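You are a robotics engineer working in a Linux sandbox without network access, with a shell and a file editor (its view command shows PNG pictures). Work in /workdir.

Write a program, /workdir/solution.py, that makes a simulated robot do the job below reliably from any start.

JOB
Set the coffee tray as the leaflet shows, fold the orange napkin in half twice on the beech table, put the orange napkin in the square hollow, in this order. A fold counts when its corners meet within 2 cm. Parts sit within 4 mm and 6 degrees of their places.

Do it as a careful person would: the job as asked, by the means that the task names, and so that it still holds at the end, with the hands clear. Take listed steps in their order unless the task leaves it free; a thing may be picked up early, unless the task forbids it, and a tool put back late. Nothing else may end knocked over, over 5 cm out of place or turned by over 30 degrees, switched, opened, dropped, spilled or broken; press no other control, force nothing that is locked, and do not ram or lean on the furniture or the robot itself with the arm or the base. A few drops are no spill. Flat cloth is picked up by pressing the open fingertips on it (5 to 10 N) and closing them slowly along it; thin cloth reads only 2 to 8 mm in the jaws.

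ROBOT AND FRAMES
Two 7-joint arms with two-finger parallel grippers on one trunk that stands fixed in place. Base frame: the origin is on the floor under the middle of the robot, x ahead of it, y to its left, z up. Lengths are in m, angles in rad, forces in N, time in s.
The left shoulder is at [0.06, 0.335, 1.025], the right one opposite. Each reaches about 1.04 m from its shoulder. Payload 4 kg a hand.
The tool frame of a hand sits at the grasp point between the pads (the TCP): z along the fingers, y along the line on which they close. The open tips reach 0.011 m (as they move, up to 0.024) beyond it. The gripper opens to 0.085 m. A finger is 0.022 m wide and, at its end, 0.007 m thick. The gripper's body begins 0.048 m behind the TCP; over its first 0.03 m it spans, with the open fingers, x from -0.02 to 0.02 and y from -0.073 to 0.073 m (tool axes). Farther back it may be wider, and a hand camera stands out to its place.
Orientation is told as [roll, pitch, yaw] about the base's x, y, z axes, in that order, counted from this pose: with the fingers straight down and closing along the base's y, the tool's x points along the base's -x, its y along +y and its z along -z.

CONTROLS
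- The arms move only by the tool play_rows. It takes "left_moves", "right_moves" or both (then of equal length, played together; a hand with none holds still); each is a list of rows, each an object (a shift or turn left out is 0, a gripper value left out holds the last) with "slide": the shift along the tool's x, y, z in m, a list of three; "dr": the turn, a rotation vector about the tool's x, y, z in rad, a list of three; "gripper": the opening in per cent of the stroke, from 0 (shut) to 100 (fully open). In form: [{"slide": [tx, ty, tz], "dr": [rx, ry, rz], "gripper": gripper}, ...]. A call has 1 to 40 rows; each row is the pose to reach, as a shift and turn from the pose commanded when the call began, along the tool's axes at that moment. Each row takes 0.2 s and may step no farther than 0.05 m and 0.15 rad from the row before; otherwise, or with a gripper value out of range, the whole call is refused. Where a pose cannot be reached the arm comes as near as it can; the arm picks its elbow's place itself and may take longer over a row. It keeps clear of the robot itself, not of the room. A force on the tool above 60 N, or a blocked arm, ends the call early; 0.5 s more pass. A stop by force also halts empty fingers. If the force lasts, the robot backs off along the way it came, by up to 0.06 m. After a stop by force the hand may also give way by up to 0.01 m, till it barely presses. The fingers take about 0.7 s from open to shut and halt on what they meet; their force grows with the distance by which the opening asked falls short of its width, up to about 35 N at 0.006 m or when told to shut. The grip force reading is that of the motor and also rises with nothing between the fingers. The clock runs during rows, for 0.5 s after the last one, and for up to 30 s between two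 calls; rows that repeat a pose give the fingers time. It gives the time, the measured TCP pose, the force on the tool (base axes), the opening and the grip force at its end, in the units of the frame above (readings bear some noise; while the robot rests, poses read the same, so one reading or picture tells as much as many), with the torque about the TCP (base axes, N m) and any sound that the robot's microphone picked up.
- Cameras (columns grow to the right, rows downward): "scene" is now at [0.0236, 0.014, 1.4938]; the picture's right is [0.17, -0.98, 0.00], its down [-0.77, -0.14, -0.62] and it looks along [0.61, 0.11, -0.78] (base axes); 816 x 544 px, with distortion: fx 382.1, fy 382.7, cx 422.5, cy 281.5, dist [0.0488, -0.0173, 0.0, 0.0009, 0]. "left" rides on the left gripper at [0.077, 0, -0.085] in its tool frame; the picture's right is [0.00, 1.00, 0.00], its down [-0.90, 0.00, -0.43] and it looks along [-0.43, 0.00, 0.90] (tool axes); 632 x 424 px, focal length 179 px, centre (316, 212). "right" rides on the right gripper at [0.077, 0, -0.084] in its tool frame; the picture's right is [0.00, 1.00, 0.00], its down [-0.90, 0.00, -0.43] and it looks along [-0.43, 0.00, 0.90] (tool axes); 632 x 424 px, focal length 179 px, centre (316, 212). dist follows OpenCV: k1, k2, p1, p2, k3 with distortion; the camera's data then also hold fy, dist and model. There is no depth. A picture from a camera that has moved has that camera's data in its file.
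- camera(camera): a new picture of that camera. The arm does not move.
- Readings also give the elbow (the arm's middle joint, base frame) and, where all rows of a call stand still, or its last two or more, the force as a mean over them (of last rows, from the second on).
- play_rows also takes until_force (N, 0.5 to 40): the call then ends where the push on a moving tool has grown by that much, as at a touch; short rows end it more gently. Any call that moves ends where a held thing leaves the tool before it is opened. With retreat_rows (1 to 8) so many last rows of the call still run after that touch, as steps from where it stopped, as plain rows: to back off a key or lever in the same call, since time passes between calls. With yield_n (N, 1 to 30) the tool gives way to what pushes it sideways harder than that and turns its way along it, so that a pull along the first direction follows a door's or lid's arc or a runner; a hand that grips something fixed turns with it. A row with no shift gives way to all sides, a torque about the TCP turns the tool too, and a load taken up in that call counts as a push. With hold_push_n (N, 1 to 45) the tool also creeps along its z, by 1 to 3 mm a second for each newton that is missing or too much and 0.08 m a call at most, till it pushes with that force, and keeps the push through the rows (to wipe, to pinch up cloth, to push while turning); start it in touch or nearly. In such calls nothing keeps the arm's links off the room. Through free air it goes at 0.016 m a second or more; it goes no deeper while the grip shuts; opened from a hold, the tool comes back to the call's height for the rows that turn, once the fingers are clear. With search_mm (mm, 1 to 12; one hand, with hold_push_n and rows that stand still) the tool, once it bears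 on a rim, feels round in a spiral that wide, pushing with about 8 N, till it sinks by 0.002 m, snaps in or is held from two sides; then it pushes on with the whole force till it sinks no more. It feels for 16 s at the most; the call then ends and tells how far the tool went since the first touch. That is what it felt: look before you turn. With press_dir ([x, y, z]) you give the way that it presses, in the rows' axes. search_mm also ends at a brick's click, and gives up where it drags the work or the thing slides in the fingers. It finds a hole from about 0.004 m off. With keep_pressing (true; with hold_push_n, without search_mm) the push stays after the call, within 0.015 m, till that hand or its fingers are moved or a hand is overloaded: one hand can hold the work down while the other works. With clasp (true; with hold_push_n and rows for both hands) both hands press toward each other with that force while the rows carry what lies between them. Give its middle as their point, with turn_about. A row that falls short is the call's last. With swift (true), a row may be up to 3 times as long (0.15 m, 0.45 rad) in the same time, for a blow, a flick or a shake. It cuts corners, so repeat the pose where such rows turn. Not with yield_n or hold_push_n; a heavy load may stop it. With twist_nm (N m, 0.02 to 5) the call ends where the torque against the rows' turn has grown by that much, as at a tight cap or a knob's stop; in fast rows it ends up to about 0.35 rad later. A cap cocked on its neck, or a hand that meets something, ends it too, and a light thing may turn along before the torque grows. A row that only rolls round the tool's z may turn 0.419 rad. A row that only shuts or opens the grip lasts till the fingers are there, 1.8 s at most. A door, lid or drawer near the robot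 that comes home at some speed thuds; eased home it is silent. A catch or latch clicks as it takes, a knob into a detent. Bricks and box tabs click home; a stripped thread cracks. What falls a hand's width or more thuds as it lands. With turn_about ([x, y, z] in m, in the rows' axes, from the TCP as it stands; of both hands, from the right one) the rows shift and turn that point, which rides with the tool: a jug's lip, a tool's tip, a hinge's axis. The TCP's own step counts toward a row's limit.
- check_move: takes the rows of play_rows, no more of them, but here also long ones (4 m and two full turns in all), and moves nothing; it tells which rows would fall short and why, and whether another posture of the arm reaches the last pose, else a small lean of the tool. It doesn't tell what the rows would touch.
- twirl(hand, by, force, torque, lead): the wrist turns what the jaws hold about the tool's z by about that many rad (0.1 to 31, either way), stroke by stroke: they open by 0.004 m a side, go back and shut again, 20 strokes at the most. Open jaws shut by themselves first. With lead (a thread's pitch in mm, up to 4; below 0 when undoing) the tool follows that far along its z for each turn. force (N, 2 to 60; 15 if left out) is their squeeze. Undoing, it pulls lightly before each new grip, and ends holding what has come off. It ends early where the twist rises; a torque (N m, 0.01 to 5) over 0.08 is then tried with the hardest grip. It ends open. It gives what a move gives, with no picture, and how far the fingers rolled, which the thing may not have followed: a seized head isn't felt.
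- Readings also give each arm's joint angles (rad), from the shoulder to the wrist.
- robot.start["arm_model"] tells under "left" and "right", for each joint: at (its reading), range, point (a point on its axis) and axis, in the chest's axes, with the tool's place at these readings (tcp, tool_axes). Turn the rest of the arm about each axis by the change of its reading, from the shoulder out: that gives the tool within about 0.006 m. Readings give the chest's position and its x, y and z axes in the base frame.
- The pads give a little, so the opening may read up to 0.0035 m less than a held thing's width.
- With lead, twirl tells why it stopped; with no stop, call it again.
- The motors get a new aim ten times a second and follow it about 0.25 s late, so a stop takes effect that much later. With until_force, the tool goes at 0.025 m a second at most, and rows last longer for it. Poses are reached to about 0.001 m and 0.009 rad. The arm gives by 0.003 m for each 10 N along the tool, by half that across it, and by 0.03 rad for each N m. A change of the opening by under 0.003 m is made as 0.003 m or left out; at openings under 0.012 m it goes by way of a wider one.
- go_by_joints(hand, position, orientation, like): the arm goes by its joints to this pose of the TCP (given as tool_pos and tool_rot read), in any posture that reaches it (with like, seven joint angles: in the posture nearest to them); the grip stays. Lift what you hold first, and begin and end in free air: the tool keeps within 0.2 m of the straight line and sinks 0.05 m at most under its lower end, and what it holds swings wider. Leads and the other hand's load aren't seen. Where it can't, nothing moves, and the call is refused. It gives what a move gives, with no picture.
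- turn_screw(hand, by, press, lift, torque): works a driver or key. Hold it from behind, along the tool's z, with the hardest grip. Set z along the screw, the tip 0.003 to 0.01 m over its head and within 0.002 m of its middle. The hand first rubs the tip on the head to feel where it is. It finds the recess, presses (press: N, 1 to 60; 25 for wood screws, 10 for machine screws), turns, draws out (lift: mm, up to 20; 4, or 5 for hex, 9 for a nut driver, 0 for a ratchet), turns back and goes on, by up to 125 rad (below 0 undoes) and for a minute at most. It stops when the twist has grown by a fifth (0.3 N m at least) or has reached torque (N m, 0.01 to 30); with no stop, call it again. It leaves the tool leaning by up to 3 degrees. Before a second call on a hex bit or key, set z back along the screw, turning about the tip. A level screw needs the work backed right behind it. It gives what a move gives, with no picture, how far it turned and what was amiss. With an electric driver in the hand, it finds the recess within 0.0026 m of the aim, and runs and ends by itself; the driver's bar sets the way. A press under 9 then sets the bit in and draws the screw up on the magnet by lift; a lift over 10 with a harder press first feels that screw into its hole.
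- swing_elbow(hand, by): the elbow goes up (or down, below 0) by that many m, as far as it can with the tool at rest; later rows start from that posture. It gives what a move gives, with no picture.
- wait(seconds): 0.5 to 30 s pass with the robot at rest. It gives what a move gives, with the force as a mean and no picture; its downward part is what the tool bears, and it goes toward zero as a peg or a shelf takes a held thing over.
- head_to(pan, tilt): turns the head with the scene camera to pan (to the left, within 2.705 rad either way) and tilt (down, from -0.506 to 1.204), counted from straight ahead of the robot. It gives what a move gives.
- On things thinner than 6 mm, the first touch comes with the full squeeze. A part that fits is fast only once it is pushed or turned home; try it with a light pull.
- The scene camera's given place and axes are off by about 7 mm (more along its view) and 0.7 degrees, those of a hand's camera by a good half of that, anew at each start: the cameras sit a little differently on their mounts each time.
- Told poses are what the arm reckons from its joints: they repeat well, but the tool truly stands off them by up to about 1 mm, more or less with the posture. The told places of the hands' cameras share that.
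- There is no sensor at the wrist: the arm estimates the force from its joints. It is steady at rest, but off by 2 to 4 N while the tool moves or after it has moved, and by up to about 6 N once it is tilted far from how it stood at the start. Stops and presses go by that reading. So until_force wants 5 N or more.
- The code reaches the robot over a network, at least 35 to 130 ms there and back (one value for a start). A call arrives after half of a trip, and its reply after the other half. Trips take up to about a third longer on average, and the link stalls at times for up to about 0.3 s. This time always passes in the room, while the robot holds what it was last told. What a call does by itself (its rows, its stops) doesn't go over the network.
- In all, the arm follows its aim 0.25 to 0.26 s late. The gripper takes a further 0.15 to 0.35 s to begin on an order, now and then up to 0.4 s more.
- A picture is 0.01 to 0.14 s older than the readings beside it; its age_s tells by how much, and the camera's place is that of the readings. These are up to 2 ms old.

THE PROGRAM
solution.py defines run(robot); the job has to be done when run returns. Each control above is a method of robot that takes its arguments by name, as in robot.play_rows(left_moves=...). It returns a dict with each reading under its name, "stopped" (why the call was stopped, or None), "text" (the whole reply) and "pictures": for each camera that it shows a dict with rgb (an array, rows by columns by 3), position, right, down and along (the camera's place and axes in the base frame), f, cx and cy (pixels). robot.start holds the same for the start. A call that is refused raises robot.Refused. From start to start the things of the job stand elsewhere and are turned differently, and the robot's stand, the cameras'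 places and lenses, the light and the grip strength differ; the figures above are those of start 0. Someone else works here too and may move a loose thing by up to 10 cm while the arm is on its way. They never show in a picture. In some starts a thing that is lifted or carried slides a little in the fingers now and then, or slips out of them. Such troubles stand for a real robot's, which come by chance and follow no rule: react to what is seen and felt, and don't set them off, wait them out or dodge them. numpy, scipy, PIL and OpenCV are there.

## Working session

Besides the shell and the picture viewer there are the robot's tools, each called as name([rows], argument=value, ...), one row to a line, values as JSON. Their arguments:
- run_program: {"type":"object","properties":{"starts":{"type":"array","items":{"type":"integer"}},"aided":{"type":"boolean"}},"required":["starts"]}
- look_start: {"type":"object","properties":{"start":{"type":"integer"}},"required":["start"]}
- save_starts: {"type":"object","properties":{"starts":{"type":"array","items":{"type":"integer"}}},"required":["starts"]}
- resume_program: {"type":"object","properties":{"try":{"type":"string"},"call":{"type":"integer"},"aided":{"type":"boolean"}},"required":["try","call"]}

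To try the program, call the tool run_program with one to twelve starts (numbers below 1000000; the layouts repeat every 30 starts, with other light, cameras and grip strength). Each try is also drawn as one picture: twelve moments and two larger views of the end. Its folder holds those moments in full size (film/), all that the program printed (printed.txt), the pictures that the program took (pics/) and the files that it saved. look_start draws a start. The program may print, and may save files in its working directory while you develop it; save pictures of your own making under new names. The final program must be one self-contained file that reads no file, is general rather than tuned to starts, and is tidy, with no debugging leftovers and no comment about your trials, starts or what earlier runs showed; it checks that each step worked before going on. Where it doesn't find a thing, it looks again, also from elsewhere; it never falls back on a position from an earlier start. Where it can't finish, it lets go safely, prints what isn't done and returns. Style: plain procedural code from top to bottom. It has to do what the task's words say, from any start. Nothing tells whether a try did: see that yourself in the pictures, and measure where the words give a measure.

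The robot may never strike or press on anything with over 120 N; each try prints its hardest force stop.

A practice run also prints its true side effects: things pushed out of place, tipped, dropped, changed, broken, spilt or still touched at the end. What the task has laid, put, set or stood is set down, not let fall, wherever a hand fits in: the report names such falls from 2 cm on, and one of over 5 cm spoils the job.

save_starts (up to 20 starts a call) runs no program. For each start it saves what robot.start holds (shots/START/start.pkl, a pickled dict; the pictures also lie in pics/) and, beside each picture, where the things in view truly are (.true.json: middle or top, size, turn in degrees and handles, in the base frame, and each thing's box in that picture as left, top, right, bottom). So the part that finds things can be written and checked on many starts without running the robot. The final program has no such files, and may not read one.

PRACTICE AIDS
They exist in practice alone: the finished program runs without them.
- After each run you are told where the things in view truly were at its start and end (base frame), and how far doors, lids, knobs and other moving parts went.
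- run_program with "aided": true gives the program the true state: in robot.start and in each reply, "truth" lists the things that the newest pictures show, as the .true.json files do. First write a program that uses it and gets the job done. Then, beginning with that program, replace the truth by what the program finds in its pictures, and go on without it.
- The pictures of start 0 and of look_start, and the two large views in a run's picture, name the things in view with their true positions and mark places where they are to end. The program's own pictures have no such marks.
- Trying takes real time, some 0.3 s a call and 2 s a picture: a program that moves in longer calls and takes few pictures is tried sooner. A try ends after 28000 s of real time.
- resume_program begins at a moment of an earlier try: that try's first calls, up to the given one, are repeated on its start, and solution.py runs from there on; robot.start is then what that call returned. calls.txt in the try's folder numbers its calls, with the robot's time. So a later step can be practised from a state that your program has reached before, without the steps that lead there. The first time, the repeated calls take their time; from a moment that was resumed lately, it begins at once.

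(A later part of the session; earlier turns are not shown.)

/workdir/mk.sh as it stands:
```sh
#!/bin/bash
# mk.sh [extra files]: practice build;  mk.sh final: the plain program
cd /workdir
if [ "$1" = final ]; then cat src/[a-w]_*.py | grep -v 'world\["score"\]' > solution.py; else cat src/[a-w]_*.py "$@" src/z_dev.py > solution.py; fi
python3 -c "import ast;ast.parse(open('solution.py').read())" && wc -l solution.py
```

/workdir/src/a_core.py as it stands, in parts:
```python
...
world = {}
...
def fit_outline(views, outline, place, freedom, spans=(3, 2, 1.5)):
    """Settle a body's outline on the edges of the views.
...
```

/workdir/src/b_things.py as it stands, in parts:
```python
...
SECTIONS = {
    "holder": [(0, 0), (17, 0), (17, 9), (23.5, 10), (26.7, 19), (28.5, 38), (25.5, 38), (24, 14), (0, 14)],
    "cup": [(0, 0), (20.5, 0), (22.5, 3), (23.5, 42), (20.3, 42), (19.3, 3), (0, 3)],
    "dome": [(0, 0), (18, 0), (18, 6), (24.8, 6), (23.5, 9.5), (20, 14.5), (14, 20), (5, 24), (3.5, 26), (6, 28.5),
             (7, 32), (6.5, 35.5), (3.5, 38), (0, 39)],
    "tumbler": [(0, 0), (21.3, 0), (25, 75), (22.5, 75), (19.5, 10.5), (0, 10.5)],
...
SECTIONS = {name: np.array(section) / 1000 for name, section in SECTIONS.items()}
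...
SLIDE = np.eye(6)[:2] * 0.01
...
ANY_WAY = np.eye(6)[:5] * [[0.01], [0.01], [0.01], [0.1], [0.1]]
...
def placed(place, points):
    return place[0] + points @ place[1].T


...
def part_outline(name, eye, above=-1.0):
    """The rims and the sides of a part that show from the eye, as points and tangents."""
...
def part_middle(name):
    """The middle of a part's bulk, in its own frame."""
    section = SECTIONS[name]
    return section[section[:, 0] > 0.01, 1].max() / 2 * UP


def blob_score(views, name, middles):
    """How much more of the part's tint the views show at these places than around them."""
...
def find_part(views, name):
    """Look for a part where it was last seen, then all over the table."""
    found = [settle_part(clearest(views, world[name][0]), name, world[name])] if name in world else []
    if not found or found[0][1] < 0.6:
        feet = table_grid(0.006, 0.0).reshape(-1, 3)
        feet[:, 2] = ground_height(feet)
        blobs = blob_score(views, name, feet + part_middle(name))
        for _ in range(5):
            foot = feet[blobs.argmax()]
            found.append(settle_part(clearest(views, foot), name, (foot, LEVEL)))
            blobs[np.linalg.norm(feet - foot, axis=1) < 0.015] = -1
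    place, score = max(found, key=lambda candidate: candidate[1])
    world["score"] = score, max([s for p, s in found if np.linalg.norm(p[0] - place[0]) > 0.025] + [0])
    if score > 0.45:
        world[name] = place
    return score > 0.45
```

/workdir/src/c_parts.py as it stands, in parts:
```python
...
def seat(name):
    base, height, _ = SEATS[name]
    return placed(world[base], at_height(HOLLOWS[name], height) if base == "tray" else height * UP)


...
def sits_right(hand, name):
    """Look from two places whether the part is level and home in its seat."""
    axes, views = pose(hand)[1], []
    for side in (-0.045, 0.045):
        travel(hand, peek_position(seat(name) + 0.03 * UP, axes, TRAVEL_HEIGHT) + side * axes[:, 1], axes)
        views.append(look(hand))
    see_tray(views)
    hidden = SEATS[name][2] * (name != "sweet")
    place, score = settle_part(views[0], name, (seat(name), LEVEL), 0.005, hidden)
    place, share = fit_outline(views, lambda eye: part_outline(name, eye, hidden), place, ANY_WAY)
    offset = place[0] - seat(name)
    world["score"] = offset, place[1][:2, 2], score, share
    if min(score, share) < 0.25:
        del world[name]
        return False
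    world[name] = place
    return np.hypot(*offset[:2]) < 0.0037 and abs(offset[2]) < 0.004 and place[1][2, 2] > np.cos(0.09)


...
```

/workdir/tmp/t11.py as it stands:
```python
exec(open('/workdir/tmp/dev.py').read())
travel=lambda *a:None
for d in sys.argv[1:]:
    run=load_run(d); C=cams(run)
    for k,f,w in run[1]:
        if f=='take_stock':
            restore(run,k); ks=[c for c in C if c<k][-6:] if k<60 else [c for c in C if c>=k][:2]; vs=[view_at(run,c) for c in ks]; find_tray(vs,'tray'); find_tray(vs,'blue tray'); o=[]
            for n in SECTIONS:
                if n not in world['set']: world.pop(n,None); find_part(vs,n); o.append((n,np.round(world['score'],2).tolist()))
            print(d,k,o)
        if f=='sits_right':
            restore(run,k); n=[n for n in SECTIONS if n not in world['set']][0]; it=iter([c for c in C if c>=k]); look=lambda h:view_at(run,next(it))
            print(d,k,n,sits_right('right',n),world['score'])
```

View /workdir/tmp/a.png

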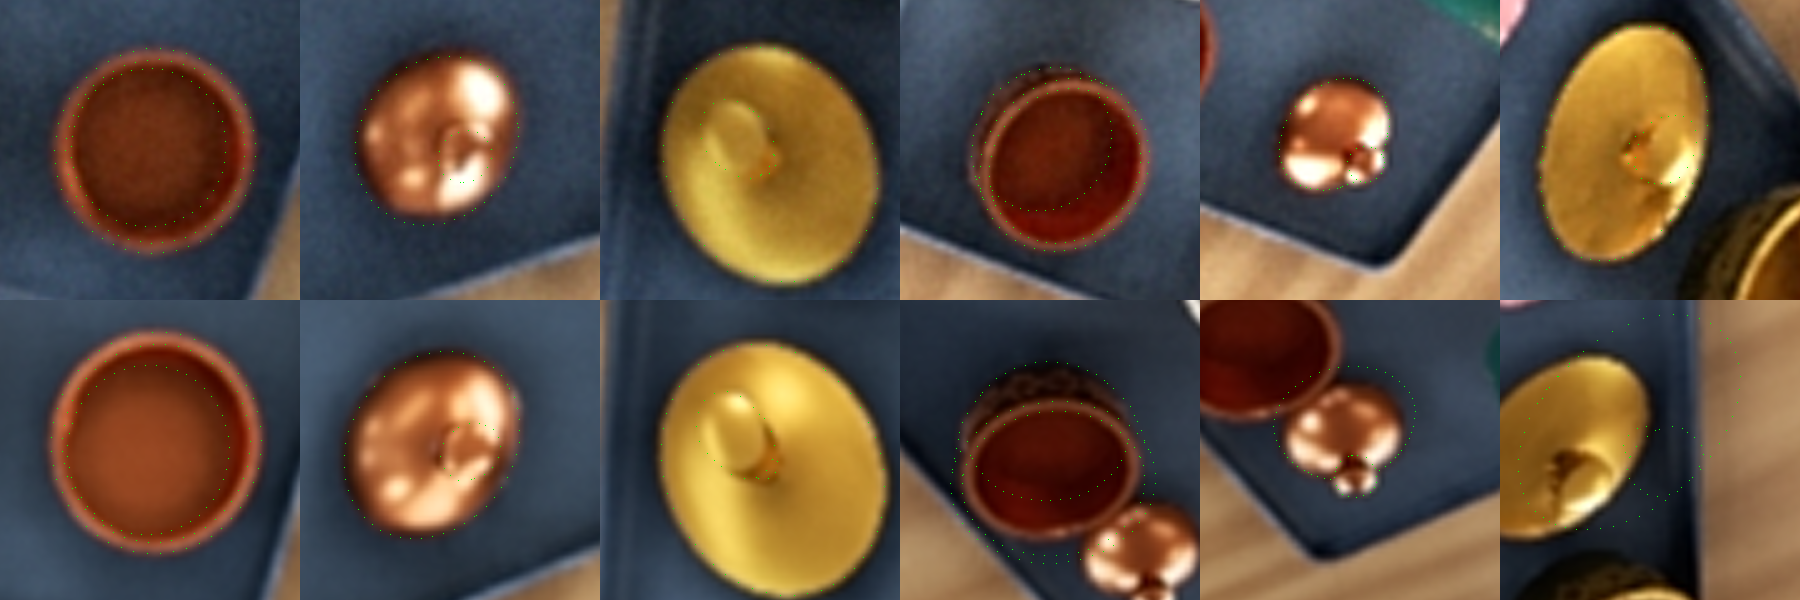

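```bash
cd /workdir && python3 - <<'EOF'
import re
f='src/b_things.py'; s=open(f).read()
s=s.replace('''        blobs = blob_score(views, name, feet + part_middle(name))
        for _ in range(5):
''','''        blobs = blob_score(views, name, feet + part_middle(name))
        for other in (SECTIONS.keys() & world.keys()) - {name}:
            blobs[np.linalg.norm((feet - world[other][0])[:, :2], axis=1) < 0.03] = -1
        for _ in range(5):
''')
s=s.replace('''    if score > 0.45:
        world[name] = place
    return score > 0.45''','''    if score > 0.33:
        world[name] = place
    return score > 0.33''')
open(f,'w').write(s)
f='src/c_parts.py'; s=open(f).read()
s=s.replace('''    place, share = fit_outline(views, lambda eye: part_outline(name, eye, hidden), place, ANY_WAY)
    offset = place[0] - seat(name)
''','''    place, share = fit_outline(views, lambda eye: part_outline(name, eye, hidden), place,
                               SLIDE if name == "sweet" else ANY_WAY)
    offset = placed(place, 2 * part_middle(name)) - 2 * part_middle(name) - seat(name)
''')
s=s.replace('''    return np.hypot(*offset[:2]) < 0.0037 and abs(offset[2]) < 0.004 and place[1][2, 2] > np.cos(0.09)''','''    return np.hypot(*offset[:2]) < 0.005 and abs(offset[2]) < 0.005 and place[1][2, 2] > np.cos(0.105)''')
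open(f,'w').write(s)
EOF
python3 tmp/t11.py 010_start0 010_start13 010_start26; ./mk.sh
```

```text
010_start0 29 [('holder', [0.51, 0.24]), ('cup', [0.75, 0.15]), ('dome', [0.46, 0.31]), ('tumbler', [0.84, 0.0]), ('dish', [0.77, 0.33]), ('sweet', [1.0, 0.0]), ('lid', [0.8, 0.3])]
010_start0 60 holder True (array([0.0008, 0.0002, 0.0007]), array([-0.0168,  0.0052]), np.float64(0.7350993377483444), np.float64(0.6206896551724138))
010_start0 97 cup True (array([ 0.0018, -0.0009,  0.0019]), array([-0.028 , -0.0063]), np.float64(1.0), np.float64(0.9419642857142857))
010_start0 119 cup True (array([-0.0012, -0.0018,  0.0014]), array([-0.033 , -0.0149]), np.float64(1.0), np.float64(0.9375))
010_start0 156 dome True (array([-0.001 , -0.0016,  0.0026]), array([0.0147, 0.0134]), np.float64(0.6296296296296297), np.float64(0.6792452830188679))
010_start0 193 tumbler True (array([-0.0002, -0.0011,  0.0007]), array([-0.0019, -0.0033]), np.float64(0.8782051282051282), np.float64(0.7916666666666666))
010_start0 230 dish True (array([ 0.0001, -0.0006, -0.0011]), array([-0.0065, -0.0004]), np.float64(0.8680555555555556), np.float64(0.8033333333333333))
010_start0 267 sweet True (array([ 0.0011,  0.0011, -0.    ]), array([0., 0.]), np.float64(0.5789473684210527), np.float64(0.41333333333333333))
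010_start13 54 [('holder', [0.7, 0.18]), ('cup', [0.69, 0.12]), ('dome', [0.76, 0.45]), ('tumbler', [0.8, 0.18]), ('dish', [0.78, 0.24]), ('sweet', [0.96, 0.03]), ('lid', [0.7, 0.38])]
010_start26 29 [('holder', [0.55, 0.17]), ('cup', [0.86, 0.28]), ('dome', [0.37, 0.28]), ('tumbler', [0.9, 0.0]), ('dish', [0.69, 0.19]), ('sweet', [1.0, 0.04]), ('lid', [0.78, 0.18])]
010_start26 79 holder True (array([0.0009, 0.0001, 0.0009]), array([0.032 , 0.0072]), np.float64(0.8026315789473685), np.float64(0.7242524916943521))
010_start26 116 cup True (array([0.0014, 0.0014, 0.0012]), array([-0.0295, -0.009 ]), np.float64(0.9818181818181818), np.float64(0.9363636363636364))
010_start26 138 cup True (array([-0.0021, -0.0009,  0.0011]), array([-0.0341, -0.0068]), np.float64(0.9722222222222222), np.float64(0.9398148148148148))
010_start26 152 [('dome', [0.48, 0.29]), ('tumbler', [0.73, 0.0]), ('dish', [0.79, 0.0]), ('sweet', [1.0, 0.0]), ('lid', [0.79, 0.0])]
010_start26 184 [('dome', [0.42, 0.16]), ('tumbler', [0.73, 0.05]), ('dish', [0.78, 0.0]), ('sweet', [1.0, 0.0]), ('lid', [0.76, 0.0])]
1047 solution.py
```

run_program(starts=[3,5,6,7,8,10,11,12,13,14,15,22], aided=true)

```text
start 3: the program ran to its end; ended at 283 s after 195 calls; force stops 0; side effects: none; picture: runs/011_start3/film.png
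truly, at the start (base frame, m): copper cup holder middle [0.579, -0.339, 0.763], turned 73.0 degrees; porcelain cup middle [0.614, -0.254, 0.765], turned -133.0 degrees; copper dome middle [0.636, -0.391, 0.763], turned -133.0 degrees; teal tumbler middle [0.7, -0.338, 0.781], turned -133.0 degrees; brass sweet dish middle [0.767, -0.288, 0.761], turned -133.0 degrees; pink sweet middle [0.658, -0.185, 0.752], turned -133.0 degrees; brass dish lid middle [0.713, -0.237, 0.76], turned -133.0 degrees; orange napkin middle [0.418, -0.575, 0.761], its own corners [[0.41, -0.58, 0.744], [0.501, -0.63, 0.742], [0.35, -0.576, 0.765], [0.296, -0.519, 0.741]], 24% lying open; beech table top [0.573, -0.672, 0.74], turned -135.0 degrees; coffee leaflet middle [0.687, -0.847, 0.873], turned -148.0 degrees; blue cup tray middle [0.654, -0.298, 0.747], turned -133.0 degrees; walnut coffee tray middle [0.219, -0.743, 0.748], turned -135.0 degrees
truly, at the end (base frame, m): copper cup holder middle [0.334, -0.765, 0.767], turned -2.0 degrees; porcelain cup middle [0.334, -0.765, 0.783], turned 161.0 degrees; copper dome middle [0.334, -0.766, 0.817], turned 174.0 degrees; teal tumbler middle [0.29, -0.808, 0.785], turned 128.0 degrees; brass sweet dish middle [0.245, -0.857, 0.765], turned 119.0 degrees; pink sweet middle [0.245, -0.858, 0.765], turned 99.0 degrees; brass dish lid middle [0.244, -0.857, 0.792], turned 147.0 degrees; orange napkin middle [0.418, -0.575, 0.761], its own corners [[0.41, -0.58, 0.744], [0.501, -0.63, 0.742], [0.35, -0.576, 0.765], [0.296, -0.519, 0.741]], 24% lying open; beech table top [0.573, -0.672, 0.74], turned -135.0 degrees; square hollow top [0.185, -0.709, 0.748], turned -135.0 degrees; walnut coffee tray middle [0.219, -0.743, 0.748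], turned -135.0 degrees
real 538 clock 282.6

start 5: the program ran to its end; ended at 470 s after 306 calls; force stops 0; side effects: none; picture: runs/011_start5/film.png
truly, at the start (base frame, m): copper cup holder middle [0.606, 0.367, 0.763], turned -93.0 degrees; porcelain cup middle [0.646, 0.443, 0.765], turned -58.0 degrees; copper dome middle [0.716, 0.361, 0.763], turned -93.0 degrees; teal tumbler middle [0.73, 0.443, 0.781], turned -93.0 degrees; brass sweet dish middle [0.75, 0.524, 0.761], turned -93.0 degrees; pink sweet middle [0.6, 0.533, 0.752], turned -93.0 degrees; brass dish lid middle [0.675, 0.529, 0.76], turned -93.0 degrees; orange napkin middle [0.613, 0.083, 0.762], its own corners [[0.616, 0.078, 0.74], [0.743, 0.103, 0.742], [0.649, 0.043, 0.778], [0.495, 0.087, 0.741]], 25% lying open; beech table top [0.88, 0.13, 0.74], turned -90.0 degrees; square hollow top [0.632, -0.17, 0.748], turned -90.0 degrees; walnut coffee tray middle [0.68, -0.17, 0.748], turned -90.0 degrees
truly, at the end (base frame, m): copper cup holder middle [0.778, -0.104, 0.767], turned -130.0 degrees; porcelain cup middle [0.778, -0.104, 0.783], turned -115.0 degrees; copper dome middle [0.778, -0.104, 0.817], turned -168.0 degrees; teal tumbler middle [0.778, -0.167, 0.785], turned -112.0 degrees; brass sweet dish middle [0.777, -0.232, 0.765], turned -150.0 degrees; brass dish lid middle [0.777, -0.233, 0.792], turned -157.0 degrees; orange napkin middle [0.613, 0.083, 0.762], its own corners [[0.616, 0.078, 0.74], [0.743, 0.103, 0.742], [0.649, 0.043, 0.778], [0.495, 0.087, 0.741]], 25% lying open; beech table top [0.88, 0.13, 0.74], turned -90.0 degrees; square hollow top [0.632, -0.17, 0.748], turned -90.0 degrees; walnut coffee tray middle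 [0.68, -0.17, 0.748], turned -90.0 degrees; blue cup tray middle [0.67, 0.444, 0.747], turned -93.0 degrees
real 799 clock 469.6

start 6: the program ran to its end; ended at 160 s after 110 calls; force stops 0; side effects: none; picture: runs/011_start6/film.png
truly, at the start (base frame, m): copper cup holder middle [0.639, 0.362, 0.763], turned -92.0 degrees; porcelain cup middle [0.662, 0.438, 0.765], turned -56.0 degrees; copper dome middle [0.749, 0.359, 0.763], turned -92.0 degrees; teal tumbler middle [0.762, 0.441, 0.781], turned -92.0 degrees; brass sweet dish middle [0.78, 0.523, 0.761], turned -92.0 degrees; pink sweet middle [0.63, 0.527, 0.752], turned -92.0 degrees; brass dish lid middle [0.705, 0.525, 0.76], turned -92.0 degrees; orange napkin middle [0.595, 0.098, 0.76], its own corners [[0.584, 0.107, 0.741], [0.687, 0.12, 0.741], [0.599, 0.036, 0.75], [0.479, 0.089, 0.741]], 21% lying open; beech table top [0.88, 0.13, 0.74], turned -90.0 degrees; square hollow top [0.632, -0.17, 0.748], turned -90.0 degrees; blue cup tray middle [0.702, 0.44, 0.747], turned -92.0 degrees; walnut coffee tray middle [0.68, -0.17, 0.748], turned -90.0 degrees
truly, at the end (base frame, m): copper cup holder middle [0.779, -0.104, 0.767], turned 153.0 degrees; porcelain cup middle [0.605, -0.143, 0.769], turned -116.0 degrees; copper dome middle [0.749, 0.359, 0.763], turned -92.0 degrees; teal tumbler middle [0.762, 0.441, 0.781], turned -92.0 degrees; brass sweet dish middle [0.78, 0.523, 0.761], turned -92.0 degrees; pink sweet middle [0.63, 0.527, 0.752], turned -92.0 degrees; brass dish lid middle [0.705, 0.525, 0.76], turned -92.0 degrees; orange napkin middle [0.595, 0.098, 0.76], its own corners [[0.584, 0.107, 0.741], [0.687, 0.12, 0.741], [0.599,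 0.036, 0.75], [0.479, 0.089, 0.741]], 21% lying open; beech table top [0.88, 0.13, 0.74], turned -90.0 degrees; square hollow top [0.632, -0.17, 0.748], turned -90.0 degrees; blue cup tray middle [0.702, 0.44, 0.747], turned -92.0 degrees; walnut coffee tray middle [0.68, -0.17, 0.748], turned -90.0 degrees; yellow t-shirt middle [0.935, 0.634, 0.775], its own corners (two of the hem, then the upper outer ends) [[0.956, 0.544, 0.754], [0.969, 0.629, 0.742], [1.007, 0.704, 0.741], [0.845, 0.595, 0.744]], the middle of its top edge [0.894, 0.72, 0.744], 22% lying open
Not done: cup
real 269 clock 159.9

start 7: the program ran to its end; ended at 641 s after 448 calls; force stops 0; side effects: none; picture: runs/011_start7/film.png
truly, at the start (base frame, m): copper cup holder middle [0.61, 0.37, 0.763], turned -90.0 degrees; porcelain cup middle [0.61, 0.455, 0.765], turned -90.0 degrees; copper dome middle [0.72, 0.37, 0.763], turned -90.0 degrees; teal tumbler middle [0.73, 0.453, 0.781], turned -90.0 degrees; brass sweet dish middle [0.745, 0.535, 0.761], turned -90.0 degrees; pink sweet middle [0.595, 0.535, 0.752], turned -90.0 degrees; brass dish lid middle [0.67, 0.535, 0.76], turned -90.0 degrees; orange napkin middle [0.709, 0.18, 0.758], its own corners [[0.696, 0.166, 0.741], [0.8, 0.211, 0.741], [0.681, 0.135, 0.741], [0.594, 0.153, 0.742]], 20% lying open; beech table top [0.88, 0.13, 0.74], turned -90.0 degrees; square hollow top [0.632, -0.17, 0.748], turned -90.0 degrees; blue cup tray middle [0.67, 0.45, 0.747], turned -90.0 degrees
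truly, at the end (base frame, m): copper cup holder middle [0.778, -0.104, 0.767], turned -121.0 degrees; porcelain cup middle [0.778, -0.103, 0.783], turned -151.0 degrees; copper dome middle [0.779, -0.103, 0.817], turned -177.0 degrees; teal tumbler middle [0.777, -0.165, 0.785], turned -113.0 degrees; brass sweet dish middle [0.777, -0.231, 0.765], turned -82.0 degrees; brass dish lid middle [0.778, -0.231, 0.792], turned -154.0 degrees; orange napkin middle [0.709, 0.18, 0.758], its own corners [[0.696, 0.166, 0.741], [0.8, 0.211, 0.741], [0.681, 0.135, 0.741], [0.594, 0.153, 0.742]], 20% lying open; beech table top [0.88, 0.13, 0.74], turned -90.0 degrees; square hollow top [0.632, -0.17, 0.748], turned -90.0 degrees; walnut coffee tray middle [0.68, -0.17, 0.748], turned -90.0 degrees; blue cup tray middle [0.67, 0.45, 0.747], turned -90.0 degrees; yellow t-shirt middle [0.935, 0.634, 0.775], its own corners (two of the hem, then the upper outer ends) [[0.956, 0.544, 0.754], [0.969, 0.629, 0.742], [1.007, 0.704, 0.741], [0.845, 0.595, 0.744]], the middle of its top edge [0.894, 0.72, 0.744], 22% lying open
real 1092 clock 641.1

start 8: the program ran to its end; ended at 288 s after 196 calls; force stops 0; side effects: none; picture: runs/011_start8/film.png
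truly, at the start (base frame, m): copper cup holder middle [0.619, 0.417, 0.763], turned -87.0 degrees; porcelain cup middle [0.605, 0.492, 0.765], turned -158.0 degrees; copper dome middle [0.729, 0.424, 0.763], turned -87.0 degrees; teal tumbler middle [0.734, 0.507, 0.781], turned -87.0 degrees; brass sweet dish middle [0.744, 0.59, 0.761], turned -87.0 degrees; pink sweet middle [0.594, 0.581, 0.752], turned -87.0 degrees; brass dish lid middle [0.669, 0.585, 0.76], turned -87.0 degrees; orange napkin middle [0.651, 0.198, 0.761], its own corners [[0.647, 0.206, 0.741], [0.753, 0.229, 0.744], [0.66, 0.16, 0.765], [0.519, 0.181, 0.741]], 22% lying open; beech table top [0.88, 0.18, 0.74], turned -90.0 degrees; square hollow top [0.632, -0.12, 0.748], turned -90.0 degrees; walnut coffee tray middle [0.68, -0.12, 0.748], turned -90.0 degrees; blue cup tray middle [0.674, 0.501, 0.747], turned -87.0 degrees
truly, at the end (base frame, m): copper cup holder middle [0.777, -0.055, 0.767], turned -144.0 degrees; porcelain cup middle [0.777, -0.054, 0.783], turned 141.0 degrees; copper dome middle [0.777, -0.053, 0.817], turned -172.0 degrees; teal tumbler middle [0.745, 0.149, 0.764], turned 75.0 degrees; brass sweet dish middle [0.744, 0.59, 0.761], turned -87.0 degrees; pink sweet middle [0.594, 0.581, 0.752], turned -87.0 degrees; brass dish lid middle [0.669, 0.585, 0.76], turned -87.0 degrees; orange napkin middle [0.653, 0.202, 0.76], its own corners [[0.647, 0.206, 0.741], [0.749, 0.247, 0.744], [0.666, 0.161, 0.758], [0.519, 0.181, 0.741]], 22% lying open; beech table top [0.88, 0.18, 0.74], turned -90.0 degrees; square hollow top [0.632, -0.121, 0.748], turned -90.0 degrees; blue cup tray middle [0.674, 0.501, 0.747], turned -87.0 degrees; walnut coffee tray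 middle [0.68, -0.12, 0.748], turned -90.0 degrees; yellow t-shirt middle [0.935, 0.684, 0.775], its own corners (two of the hem, then the upper outer ends) [[0.956, 0.594, 0.754], [0.969, 0.679, 0.742], [1.007, 0.754, 0.741], [0.845, 0.645, 0.744]], the middle of its top edge [0.894, 0.77, 0.744], 22% lying open
Not done: tumbler
real 500 clock 288.1

start 10: the program ran to its end; ended at 438 s after 287 calls; force stops 0; side effects: none; picture: runs/011_start10/film.png
truly, at the start (base frame, m): copper cup holder middle [0.615, 0.469, 0.763], turned -152.0 degrees; porcelain cup middle [0.631, 0.56, 0.765], turned -89.0 degrees; copper dome middle [0.743, 0.478, 0.763], turned -89.0 degrees; teal tumbler middle [0.751, 0.561, 0.781], turned -89.0 degrees; brass sweet dish middle [0.764, 0.644, 0.761], turned -89.0 degrees; pink sweet middle [0.614, 0.64, 0.752], turned -89.0 degrees; brass dish lid middle [0.689, 0.642, 0.76], turned -89.0 degrees; orange napkin middle [0.628, 0.19, 0.758], its own corners [[0.615, 0.189, 0.741], [0.704, 0.242, 0.741], [0.628, 0.129, 0.76], [0.492, 0.183, 0.741]], 21% lying open; beech table top [0.88, 0.23, 0.74], turned -90.0 degrees; square hollow top [0.632, -0.07, 0.748], turned -90.0 degrees; blue cup tray middle [0.691, 0.557, 0.747], turned -89.0 degrees
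truly, at the end (base frame, m): copper cup holder middle [0.778, -0.003, 0.767], turned 140.0 degrees; porcelain cup middle [0.778, -0.003, 0.783], turned -149.0 degrees; copper dome middle [0.778, -0.003, 0.817], turned -167.0 degrees; teal tumbler middle [0.779, -0.065, 0.785], turned -114.0 degrees; brass sweet dish middle [0.777, -0.131, 0.765], turned -153.0 degrees; brass dish lid middle [0.778, -0.13, 0.792], turned -161.0 degrees; orange napkin middle [0.628, 0.19, 0.758], its own corners [[0.615, 0.189, 0.741], [0.704, 0.242, 0.741], [0.628, 0.129, 0.76], [0.492, 0.183, 0.741]], 21% lying open; beech table top [0.88, 0.23, 0.74], turned -90.0 degrees; square hollow top [0.632, -0.07, 0.748], turned -90.0 degrees; walnut coffee tray middle [0.68, -0.07, 0.748], turned -90.0 degrees; blue cup tray middle [0.691, 0.557, 0.747], turned -89.0 degrees
real 768 clock 437.9

start 11: the program ran to its end; ended at 555 s after 371 calls; force stops 0; side effects: none; picture: runs/011_start11/film.png
truly, at the start (base frame, m): copper cup holder middle [0.624, 0.426, 0.763], turned -84.0 degrees; porcelain cup middle [0.605, 0.503, 0.765], turned 169.0 degrees; copper dome middle [0.734, 0.437, 0.763], turned -84.0 degrees; teal tumbler middle [0.735, 0.521, 0.781], turned -84.0 degrees; brass sweet dish middle [0.742, 0.604, 0.761], turned -84.0 degrees; pink sweet middle [0.593, 0.589, 0.752], turned -84.0 degrees; brass dish lid middle [0.667, 0.597, 0.76], turned -84.0 degrees; orange napkin middle [0.65, 0.217, 0.763], its own corners [[0.647, 0.205, 0.74], [0.752, 0.246, 0.741], [0.638, 0.166, 0.741], [0.511, 0.201, 0.741]], 23% lying open; beech table top [0.88, 0.18, 0.74], turned -90.0 degrees; square hollow top [0.632, -0.12, 0.748], turned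 -90.0 degrees; blue cup tray middle [0.676, 0.512, 0.747], turned -84.0 degrees
truly, at the end (base frame, m): copper cup holder middle [0.802, -0.077, 0.767], turned -159.0 degrees; porcelain cup middle [0.802, -0.077, 0.783], turned 109.0 degrees; copper dome middle [0.801, -0.076, 0.817], turned -165.0 degrees; teal tumbler middle [0.81, -0.139, 0.785], turned -116.0 degrees; brass sweet dish middle [0.817, -0.206, 0.765], turned -133.0 degrees; pink sweet middle [0.58, 0.254, 0.749], turned 155.0 degrees; brass dish lid middle [0.667, 0.597, 0.76], turned -84.0 degrees; orange napkin middle [0.649, 0.216, 0.762], its own corners [[0.647, 0.205, 0.74], [0.752, 0.246, 0.741], [0.636, 0.161, 0.741], [0.511, 0.199, 0.741]], 23% lying open; beech table top [0.88, 0.18, 0.74], turned -90.0 degrees; square hollow top [0.665, -0.161, 0.748], turned -83.0 degrees; walnut coffee tray middle [0.713, -0.155, 0.748], turned -83.0 degrees; blue cup tray middle [0.676, 0.512, 0.747], turned -84.0 degrees; yellow t-shirt middle [0.935, 0.684, 0.775], its own corners (two of the hem, then the upper outer ends) [[0.956, 0.594, 0.754], [0.969, 0.679, 0.742], [1.007, 0.754, 0.741], [0.845, 0.645, 0.744]], the middle of its top edge [0.894, 0.77, 0.744], 22% lying open
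Not done: sweet
real 942 clock 554.8

start 12: the program ran to its end; ended at 472 s after 311 calls; force stops 0; side effects: none; picture: runs/011_start12/film.png
truly, at the start (base frame, m): copper cup holder middle [0.615, 0.388, 0.763], turned -90.0 degrees; porcelain cup middle [0.601, 0.459, 0.765], turned -110.0 degrees; copper dome middle [0.725, 0.387, 0.763], turned -90.0 degrees; teal tumbler middle [0.736, 0.47, 0.781], turned -90.0 degrees; brass sweet dish middle [0.751, 0.552, 0.761], turned -90.0 degrees; pink sweet middle [0.601, 0.553, 0.752], turned -90.0 degrees; brass dish lid middle [0.676, 0.552, 0.76], turned -90.0 degrees; orange napkin middle [0.651, 0.164, 0.76], its own corners [[0.639, 0.132, 0.741], [0.72, 0.202, 0.742], [0.614, 0.094, 0.76], [0.56, 0.119, 0.741]], 18% lying open; beech table top [0.88, 0.13, 0.74], turned -90.0 degrees; square hollow top [0.632, -0.17, 0.748], turned -90.0 degrees; blue cup tray middle [0.675, 0.467, 0.747], turned -90.0 degrees
truly, at the end (base frame, m): copper cup holder middle [0.778, -0.103, 0.767], turned -120.0 degrees; porcelain cup middle [0.778, -0.102, 0.783], turned -157.0 degrees; copper dome middle [0.779, -0.102, 0.817], turned -169.0 degrees; teal tumbler middle [0.777, -0.165, 0.785], turned -117.0 degrees; brass sweet dish middle [0.777, -0.231, 0.765], turned -148.0 degrees; brass dish lid middle [0.778, -0.231, 0.792], turned -156.0 degrees; orange napkin middle [0.651, 0.164, 0.76], its own corners [[0.639, 0.132, 0.741], [0.72, 0.202, 0.742], [0.614, 0.094, 0.76], [0.56, 0.119, 0.741]], 18% lying open; beech table top [0.88, 0.13, 0.74], turned -90.0 degrees; square hollow top [0.632, -0.17, 0.748], turned -90.0 degrees; walnut coffee tray middle [0.68, -0.17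, 0.748], turned -90.0 degrees; blue cup tray middle [0.676, 0.467, 0.747], turned -90.0 degrees
real 778 clock 471.9

start 13: the program ran to its end; ended at 441 s after 287 calls; force stops 0; side effects: none; picture: runs/011_start13/film.png
truly, at the start (base frame, m): copper cup holder middle [0.633, 0.339, 0.763], turned -89.0 degrees; porcelain cup middle [0.632, 0.424, 0.765], turned -89.0 degrees; copper dome middle [0.743, 0.34, 0.763], turned -89.0 degrees; teal tumbler middle [0.752, 0.423, 0.781], turned -89.0 degrees; brass sweet dish middle [0.766, 0.506, 0.761], turned -89.0 degrees; pink sweet middle [0.616, 0.503, 0.752], turned -89.0 degrees; brass dish lid middle [0.691, 0.505, 0.76], turned -89.0 degrees; orange napkin middle [0.727, 0.055, 0.76], its own corners [[0.708, 0.045, 0.741], [0.806, 0.076, 0.741], [0.67, 0.008, 0.768], [0.664, -0.004, 0.741]], 20% lying open; beech table top [0.88, 0.08, 0.74], turned -90.0 degrees; square hollow top [0.632, -0.22, 0.748], turned -90.0 degrees; walnut coffee tray middle [0.68, -0.22, 0.748], turned -90.0 degrees; blue cup tray middle [0.692, 0.42, 0.747], turned -89.0 degrees
truly, at the end (base frame, m): copper cup holder middle [0.779, -0.154, 0.767], turned -154.0 degrees; porcelain cup middle [0.78, -0.155, 0.783], turned -151.0 degrees; copper dome middle [0.78, -0.156, 0.817], turned 178.0 degrees; teal tumbler middle [0.778, -0.216, 0.785], turned -115.0 degrees; brass sweet dish middle [0.778, -0.282, 0.765], turned -155.0 degrees; brass dish lid middle [0.778, -0.282, 0.792], turned -162.0 degrees; orange napkin middle [0.727, 0.055, 0.76], its own corners [[0.708, 0.045, 0.741], [0.806, 0.076, 0.741], [0.67, 0.008, 0.768], [0.664, -0.004, 0.741]], 20% lying open; beech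 table top [0.88, 0.08, 0.74], turned -90.0 degrees; square hollow top [0.632, -0.22, 0.748], turned -90.0 degrees; walnut coffee tray middle [0.68, -0.22, 0.748], turned -90.0 degrees; blue cup tray middle [0.692, 0.42, 0.747], turned -89.0 degrees
real 771 clock 440.9

start 14: the program ran to its end; ended at 449 s after 293 calls; force stops 0; side effects: none; picture: runs/011_start14/film.png
truly, at the start (base frame, m): copper cup holder middle [0.632, 0.381, 0.763], turned -79.0 degrees; porcelain cup middle [0.642, 0.462, 0.765], turned 160.0 degrees; copper dome middle [0.74, 0.402, 0.763], turned -79.0 degrees; teal tumbler middle [0.734, 0.485, 0.781], turned -79.0 degrees; brass sweet dish middle [0.733, 0.569, 0.761], turned -79.0 degrees; pink sweet middle [0.586, 0.54, 0.752], turned -79.0 degrees; brass dish lid middle [0.66, 0.555, 0.76], turned -79.0 degrees; orange napkin middle [0.649, 0.109, 0.758], its own corners [[0.639, 0.093, 0.741], [0.752, 0.122, 0.741], [0.63, 0.083, 0.783], [0.557, 0.086, 0.741]], 23% lying open; beech table top [0.88, 0.13, 0.74], turned -90.0 degrees; square hollow top [0.632, -0.17, 0.748], turned -90.0 degrees; blue cup tray middle [0.676, 0.471, 0.747], turned -79.0 degrees; walnut coffee tray middle [0.68, -0.17, 0.748], turned -90.0 degrees
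truly, at the end (base frame, m): copper cup holder middle [0.778, -0.105, 0.767], turned -131.0 degrees; porcelain cup middle [0.778, -0.105, 0.783], turned 104.0 degrees; copper dome middle [0.778, -0.106, 0.817], turned -168.0 degrees; teal tumbler middle [0.777, -0.166, 0.785], turned -110.0 degrees; brass sweet dish middle [0.779, -0.232, 0.765], turned -150.0 degrees; brass dish lid middle [0.779, -0.233, 0.792], turned -141.0 degrees; orange napkin middle [0.649, 0.109, 0.758], its own corners [[0.639, 0.093, 0.741], [0.752, 0.122, 0.741], [0.63, 0.083, 0.783], [0.557, 0.086, 0.741]], 23% lying open; beech table top [0.88, 0.13, 0.74], turned -90.0 degrees; square hollow top [0.632, -0.17, 0.748], turned -90.0 degrees; walnut coffee tray middle [0.68, -0.17, 0.748], turned -90.0 degrees; blue cup tray middle [0.676, 0.471, 0.747], turned -79.0 degrees
real 800 clock 448.8

start 15: the program ran to its end; ended at 563 s after 381 calls; force stops 0; side effects: none; picture: runs/011_start15/film.png
truly, at the start (base frame, m): copper cup holder middle [0.62, 0.369, 0.763], turned -87.0 degrees; porcelain cup middle [0.616, 0.453, 0.765], turned -87.0 degrees; copper dome middle [0.73, 0.374, 0.763], turned -87.0 degrees; teal tumbler middle [0.736, 0.457, 0.781], turned -87.0 degrees; brass sweet dish middle [0.747, 0.54, 0.761], turned -87.0 degrees; pink sweet middle [0.597, 0.533, 0.752], turned -87.0 degrees; brass dish lid middle [0.672, 0.536, 0.76], turned -87.0 degrees; orange napkin middle [0.691, 0.118, 0.762], its own corners [[0.689, 0.095, 0.744], [0.778, 0.112, 0.741], [0.719, 0.101, 0.795], [0.577, 0.138, 0.741]], 24% lying open; beech table top [0.88, 0.13, 0.74], turned -90.0 degrees; square hollow top [0.632, -0.17, 0.748], turned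 -90.0 degrees; blue cup tray middle [0.676, 0.451, 0.747], turned -87.0 degrees
truly, at the end (base frame, m): copper cup holder middle [0.799, -0.113, 0.767], turned 127.0 degrees; porcelain cup middle [0.799, -0.114, 0.783], turned -145.0 degrees; copper dome middle [0.8, -0.114, 0.817], turned -137.0 degrees; teal tumbler middle [0.801, -0.173, 0.785], turned -83.0 degrees; brass sweet dish middle [0.804, -0.24, 0.765], turned -162.0 degrees; brass dish lid middle [0.805, -0.239, 0.792], turned -153.0 degrees; orange napkin middle [0.691, 0.118, 0.762], its own corners [[0.689, 0.095, 0.744], [0.778, 0.112, 0.741], [0.719, 0.101, 0.795], [0.577, 0.138, 0.741]], 24% lying open; beech table top [0.88, 0.13, 0.74], turned -90.0 degrees; square hollow top [0.655, -0.183, 0.748], turned -88.0 degrees; walnut coffee tray middle [0.703, -0.181, 0.748], turned -88.0 degrees; blue cup tray middle [0.676, 0.451, 0.747], turned -87.0 degrees
real 993 clock 563.1

start 22: the program ran to its end; ended at 468 s after 307 calls; force stops 0; side effects: none; picture: runs/011_start22/film.png
truly, at the start (base frame, m): copper cup holder middle [0.642, 0.318, 0.763], turned -58.0 degrees; porcelain cup middle [0.616, 0.411, 0.765], turned -90.0 degrees; copper dome middle [0.726, 0.325, 0.763], turned -90.0 degrees; teal tumbler middle [0.736, 0.408, 0.781], turned -90.0 degrees; brass sweet dish middle [0.752, 0.49, 0.761], turned -90.0 degrees; pink sweet middle [0.602, 0.491, 0.752], turned -90.0 degrees; brass dish lid middle [0.677, 0.491, 0.76], turned -90.0 degrees; orange napkin middle [0.699, 0.086, 0.762], its own corners [[0.697, 0.058, 0.74], [0.782, 0.091, 0.741], [0.612, 0.102, 0.767], [0.596, 0.051, 0.741]], 21% lying open; beech table top [0.88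, 0.08, 0.74], turned -90.0 degrees; square hollow top [0.632, -0.22, 0.748], turned -90.0 degrees; walnut coffee tray middle [0.68, -0.22, 0.748], turned -90.0 degrees; blue cup tray middle [0.676, 0.406, 0.747], turned -90.0 degrees
truly, at the end (base frame, m): copper cup holder middle [0.779, -0.154, 0.767], turned -106.0 degrees; porcelain cup middle [0.779, -0.153, 0.783], turned -151.0 degrees; copper dome middle [0.78, -0.153, 0.817], turned -178.0 degrees; teal tumbler middle [0.778, -0.216, 0.785], turned -114.0 degrees; brass sweet dish middle [0.778, -0.282, 0.765], turned -154.0 degrees; brass dish lid middle [0.778, -0.282, 0.792], turned -160.0 degrees; orange napkin middle [0.699, 0.086, 0.762], its own corners [[0.697, 0.058, 0.74], [0.782, 0.091, 0.741], [0.612, 0.102, 0.767], [0.596, 0.051, 0.741]], 21% lying open; beech table top [0.88, 0.08, 0.74], turned -90.0 degrees; square hollow top [0.632, -0.22, 0.748], turned -90.0 degrees; walnut coffee tray middle [0.68, -0.22, 0.748], turned -90.0 degrees; blue cup tray middle [0.676, 0.406, 0.747], turned -90.0 degrees; yellow t-shirt middle [0.935, 0.584, 0.775], its own corners (two of the hem, then the upper outer ends) [[0.956, 0.494, 0.754], [0.969, 0.579, 0.742], [1.007, 0.654, 0.741], [0.845, 0.545, 0.744]], the middle of its top edge [0.894, 0.67, 0.744], 22% lying open
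real 808 clock 468.1
```

```bash
cd /workdir && for s in 6; do echo == $s; awk '/set_part \(cup/{p=1} p' runs/011_start$s/log.txt | cut -c1-200; done
```

```text
== 6
 > set_part (cup) 
  < plan_carry cup (-inf, right, [0.3021, -0.2354, 0.0204], None, None)  ([0.1832, 0.3064, 0.004], R(h0.00 t0.00))
  < relay_spot cup [0.125, -0.265, 0.008]  ([0.1832, 0.3064, 0.004], R(h0.00 t0.00))
  < plan_carry cup (5.1454, left, [0.125, -0.265, 0.008], R(h0.17 t0.07), R(h-0.71 t0.07))  ([0.1832, 0.3064, 0.004], R(h0.00 t0.00))
  #66 t95/165  R12 [15.4, -625.6, 260.6] R(h-0.00 t0.20) F[0, 2, 1] w84.8 
  > pick (left, cup, R(h0.17 t0.07)) 
   #67 t96/167  L5 [114.7, 294.1, 115.4] R(h0.17 t0.07) F[0, 0, 0] w85.2 
   #69 cam left
   < find_part cup True (0.7431, 0) ([0.183, 0.3068, 0.004], R(h0.00 t0.00))
   #70 t99/172  L3 [182.6, 306.7, 81.6] R(h0.17 t0.07) F[1, 0, 0] w62.4 
   #71 t101/174  L3 [181.2, 307.5, 56.1] R(h0.17 t0.07) F[1, 0, 2] w62.4 
   #72 t103/178  L4 [181.4, 307.2, 56.5] R(h0.18 t0.07) F[0, 0, 4] w46.8 
      TRUE porcelain cup [0.1829 0.3082] foot 0.004 tilt 0 yaw -56.0
   #74 cam left
  < pick cup True  
  #75 t110/193  L24 [122.3, -265.0, 124.1] R(h-0.71 t0.07) F[1, 0, -1] w46.4 
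     TRUE porcelain cup [ 0.1237 -0.265 ] foot 0.071 tilt 0 yaw -110.0
  > lower (left, [0.125, -0.265, 0.007], R(h-0.71 t0.07), 0.0030) 
   #76 t112/197  L5 [123.7, -262.6, 68.3] R(h-0.71 t0.07) F[0, -1, 0] w46.4 
      TRUE porcelain cup [ 0.1247 -0.263 ] foot 0.016 tilt 0 yaw -110.0
   #77 t113/200  L5 [123.9, -264.1, 60.6] R(h-0.71 t0.07) F[1, 1, 2] w46.4 
      TRUE porcelain cup [ 0.1247 -0.265 ] foot 0.008 tilt 0 yaw -110.0
  < lower  0.0011  
  #78 t115/202  L3 [123.4, -263.9, 59.4] R(h-0.71 t0.07) F[2, -1, 1] w62.4 
  #79 t117/204  L4 [123.3, -264.3, 145.4] R(h-0.71 t0.07) F[1, 0, 0] w62.4 
  < plan_carry cup (4.9186, right, [0.3021, -0.2354, 0.0204], R(h0.36 t0.21), R(h0.31 t0.21))  ([0.125, -0.265, 0.008], R(h0.00 t0.00))
  #80 t121/209  L17 [13.9, 360.4, 261.6] R(h-0.01 t0.20) F[0, -2, 0] w62.4 
  > pick (right, cup, R(h0.36 t0.21)) 
   #81 t124/212  R10 [47.9, -293.6, 115.1] R(h0.36 t0.21) F[0, 1, 4] w84.8 
   #83 cam right
   < find_part cup True (0.7843, 0) ([0.1248, -0.2644, 0.008], R(h0.00 t0.00))
   #84 t127/217  R3 [122.0, -265.3, 84.8] R(h0.36 t0.21) F[0, 1, 2] w62.0 
   #85 t128/219  R3 [122.2, -265.0, 60.4] R(h0.36 t0.21) F[2, 2, 2] w62.0 
   #86 t130/222  R4 [122.2, -265.2, 60.7] R(h0.35 t0.21) F[2, 1, 2] w46.4 
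      TRUE porcelain cup [ 0.1247 -0.264 ] foot 0.008 tilt 0 yaw -110.0
   #88 cam right
  < pick cup True  
  > put_in_seat (right, cup, R(h0.31 t0.21)) 
   #89 t133/228  R7 [154.0, -263.7, 112.2] R(h0.34 t0.21) F[0, 0, 2] w38.0 MISS70 stopped in row 5 (right hand): the held thing left the tool; the commanded pose is now the measured one
      TRUE porcelain cup [ 0.1278 -0.2739] foot 0.008 tilt 0 yaw -116.0
  < put_in_seat cup None  
  #90 t134/229  R3 [154.5, -263.5, 112.1] R(h0.35 t0.21) F[1, 1, 3] w62.0 
  #91 t135/231  R2 [154.2, -263.8, 151.8] R(h0.35 t0.21) F[0, 2, 2] w62.0 
  > take_stock (()) 
   #92 t137/233  L6 [147.2, 245.6, 207.8] R(h0.08 t0.10) F[1, 0, -1] w85.2 
   #94 cam left
   #95 t140/238  R3 [149.8, -268.1, 207.9] R(h0.34 t0.10) F[-1, 0, 0] w85.2 
   #97 cam right
   < find_tray tray True  ([0.202, -0.3004, 0.0], R(h0.00 t0.00))
   < find_tray blue tray True  ([0.224, 0.307, 0.0], R(h-0.03 t0.00))
   < find_part cup False (0.1885, 0.1739) 
   < find_part dome True (0.6212, 0.2121) ([0.2715, 0.2271, 0.004], R(h0.00 t0.00))
   < find_part tumbler True (0.7353, 0) ([0.2827, 0.3099, 0.004], R(h0.00 t0.00))
   < find_part dish True (0.7630, 0) ([0.2998, 0.3912, 0.004], R(h0.00 t0.00))
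   < find_part sweet True (1.0000, 0) ([0.1501, 0.3952, 0.004], R(h0.00 t0.00))
   < find_part lid True (0.9178, 0) ([0.225, 0.3931, 0.004], R(h0.00 t0.00))
   #98 t144/245  L5 [46.6, 128.7, 208.3] R(h-0.16 t0.10) F[1, 0, -2] w85.2 
   #100 cam left
   #101 t148/251  R11 [14.7, -624.9, 261.1] R(h-0.00 t0.20) F[1, 1, 1] w85.2 
   #102 t150/253  L7 [54.4, -92.9, 207.7] R(h-0.56 t0.10) F[0, 0, 0] w85.2 
   #104 cam left
   < find_tray tray False  ([0.202, -0.3004, 0.0], R(h0.00 t0.00))
   #105 t155/259  L12 [247.8, 349.5, 208.3] R(h0.22 t0.10) F[-1, 0, 0] w85.2 
   #107 cam left
   #108 t159/266  R9 [247.4, -367.7, 208.5] R(h0.15 t0.10) F[-1, -1, 2] w85.2 
   #110 cam right
   < find_tray tray True  ([0.2024, -0.3, 0.0], R(h0.00 t0.00))
   < find_tray blue tray True  ([0.224, 0.307, 0.0], R(h0.00 t0.00))
   < find_part cup False (0.2648, 0.2573) 
   < find_part dome True (0.5942, 0.2206) ([0.2713, 0.2262, 0.004], R(h0.00 t0.00))
   < find_part tumbler True (0.6322, 0) ([0.2836, 0.3097, 0.004], R(h0.00 t0.00))
   < find_part dish True (0.6875, 0) ([0.3003, 0.3908, 0.004], R(h0.00 t0.00))
   < find_part sweet True (1.0000, 0) ([0.1506, 0.3947, 0.004], R(h0.00 t0.00))
   < find_part lid True (0.7714, 0) ([0.2259, 0.3927, 0.004], R(h0.00 t0.00))
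  < take_stock  False  
 < set_part cup False  
```

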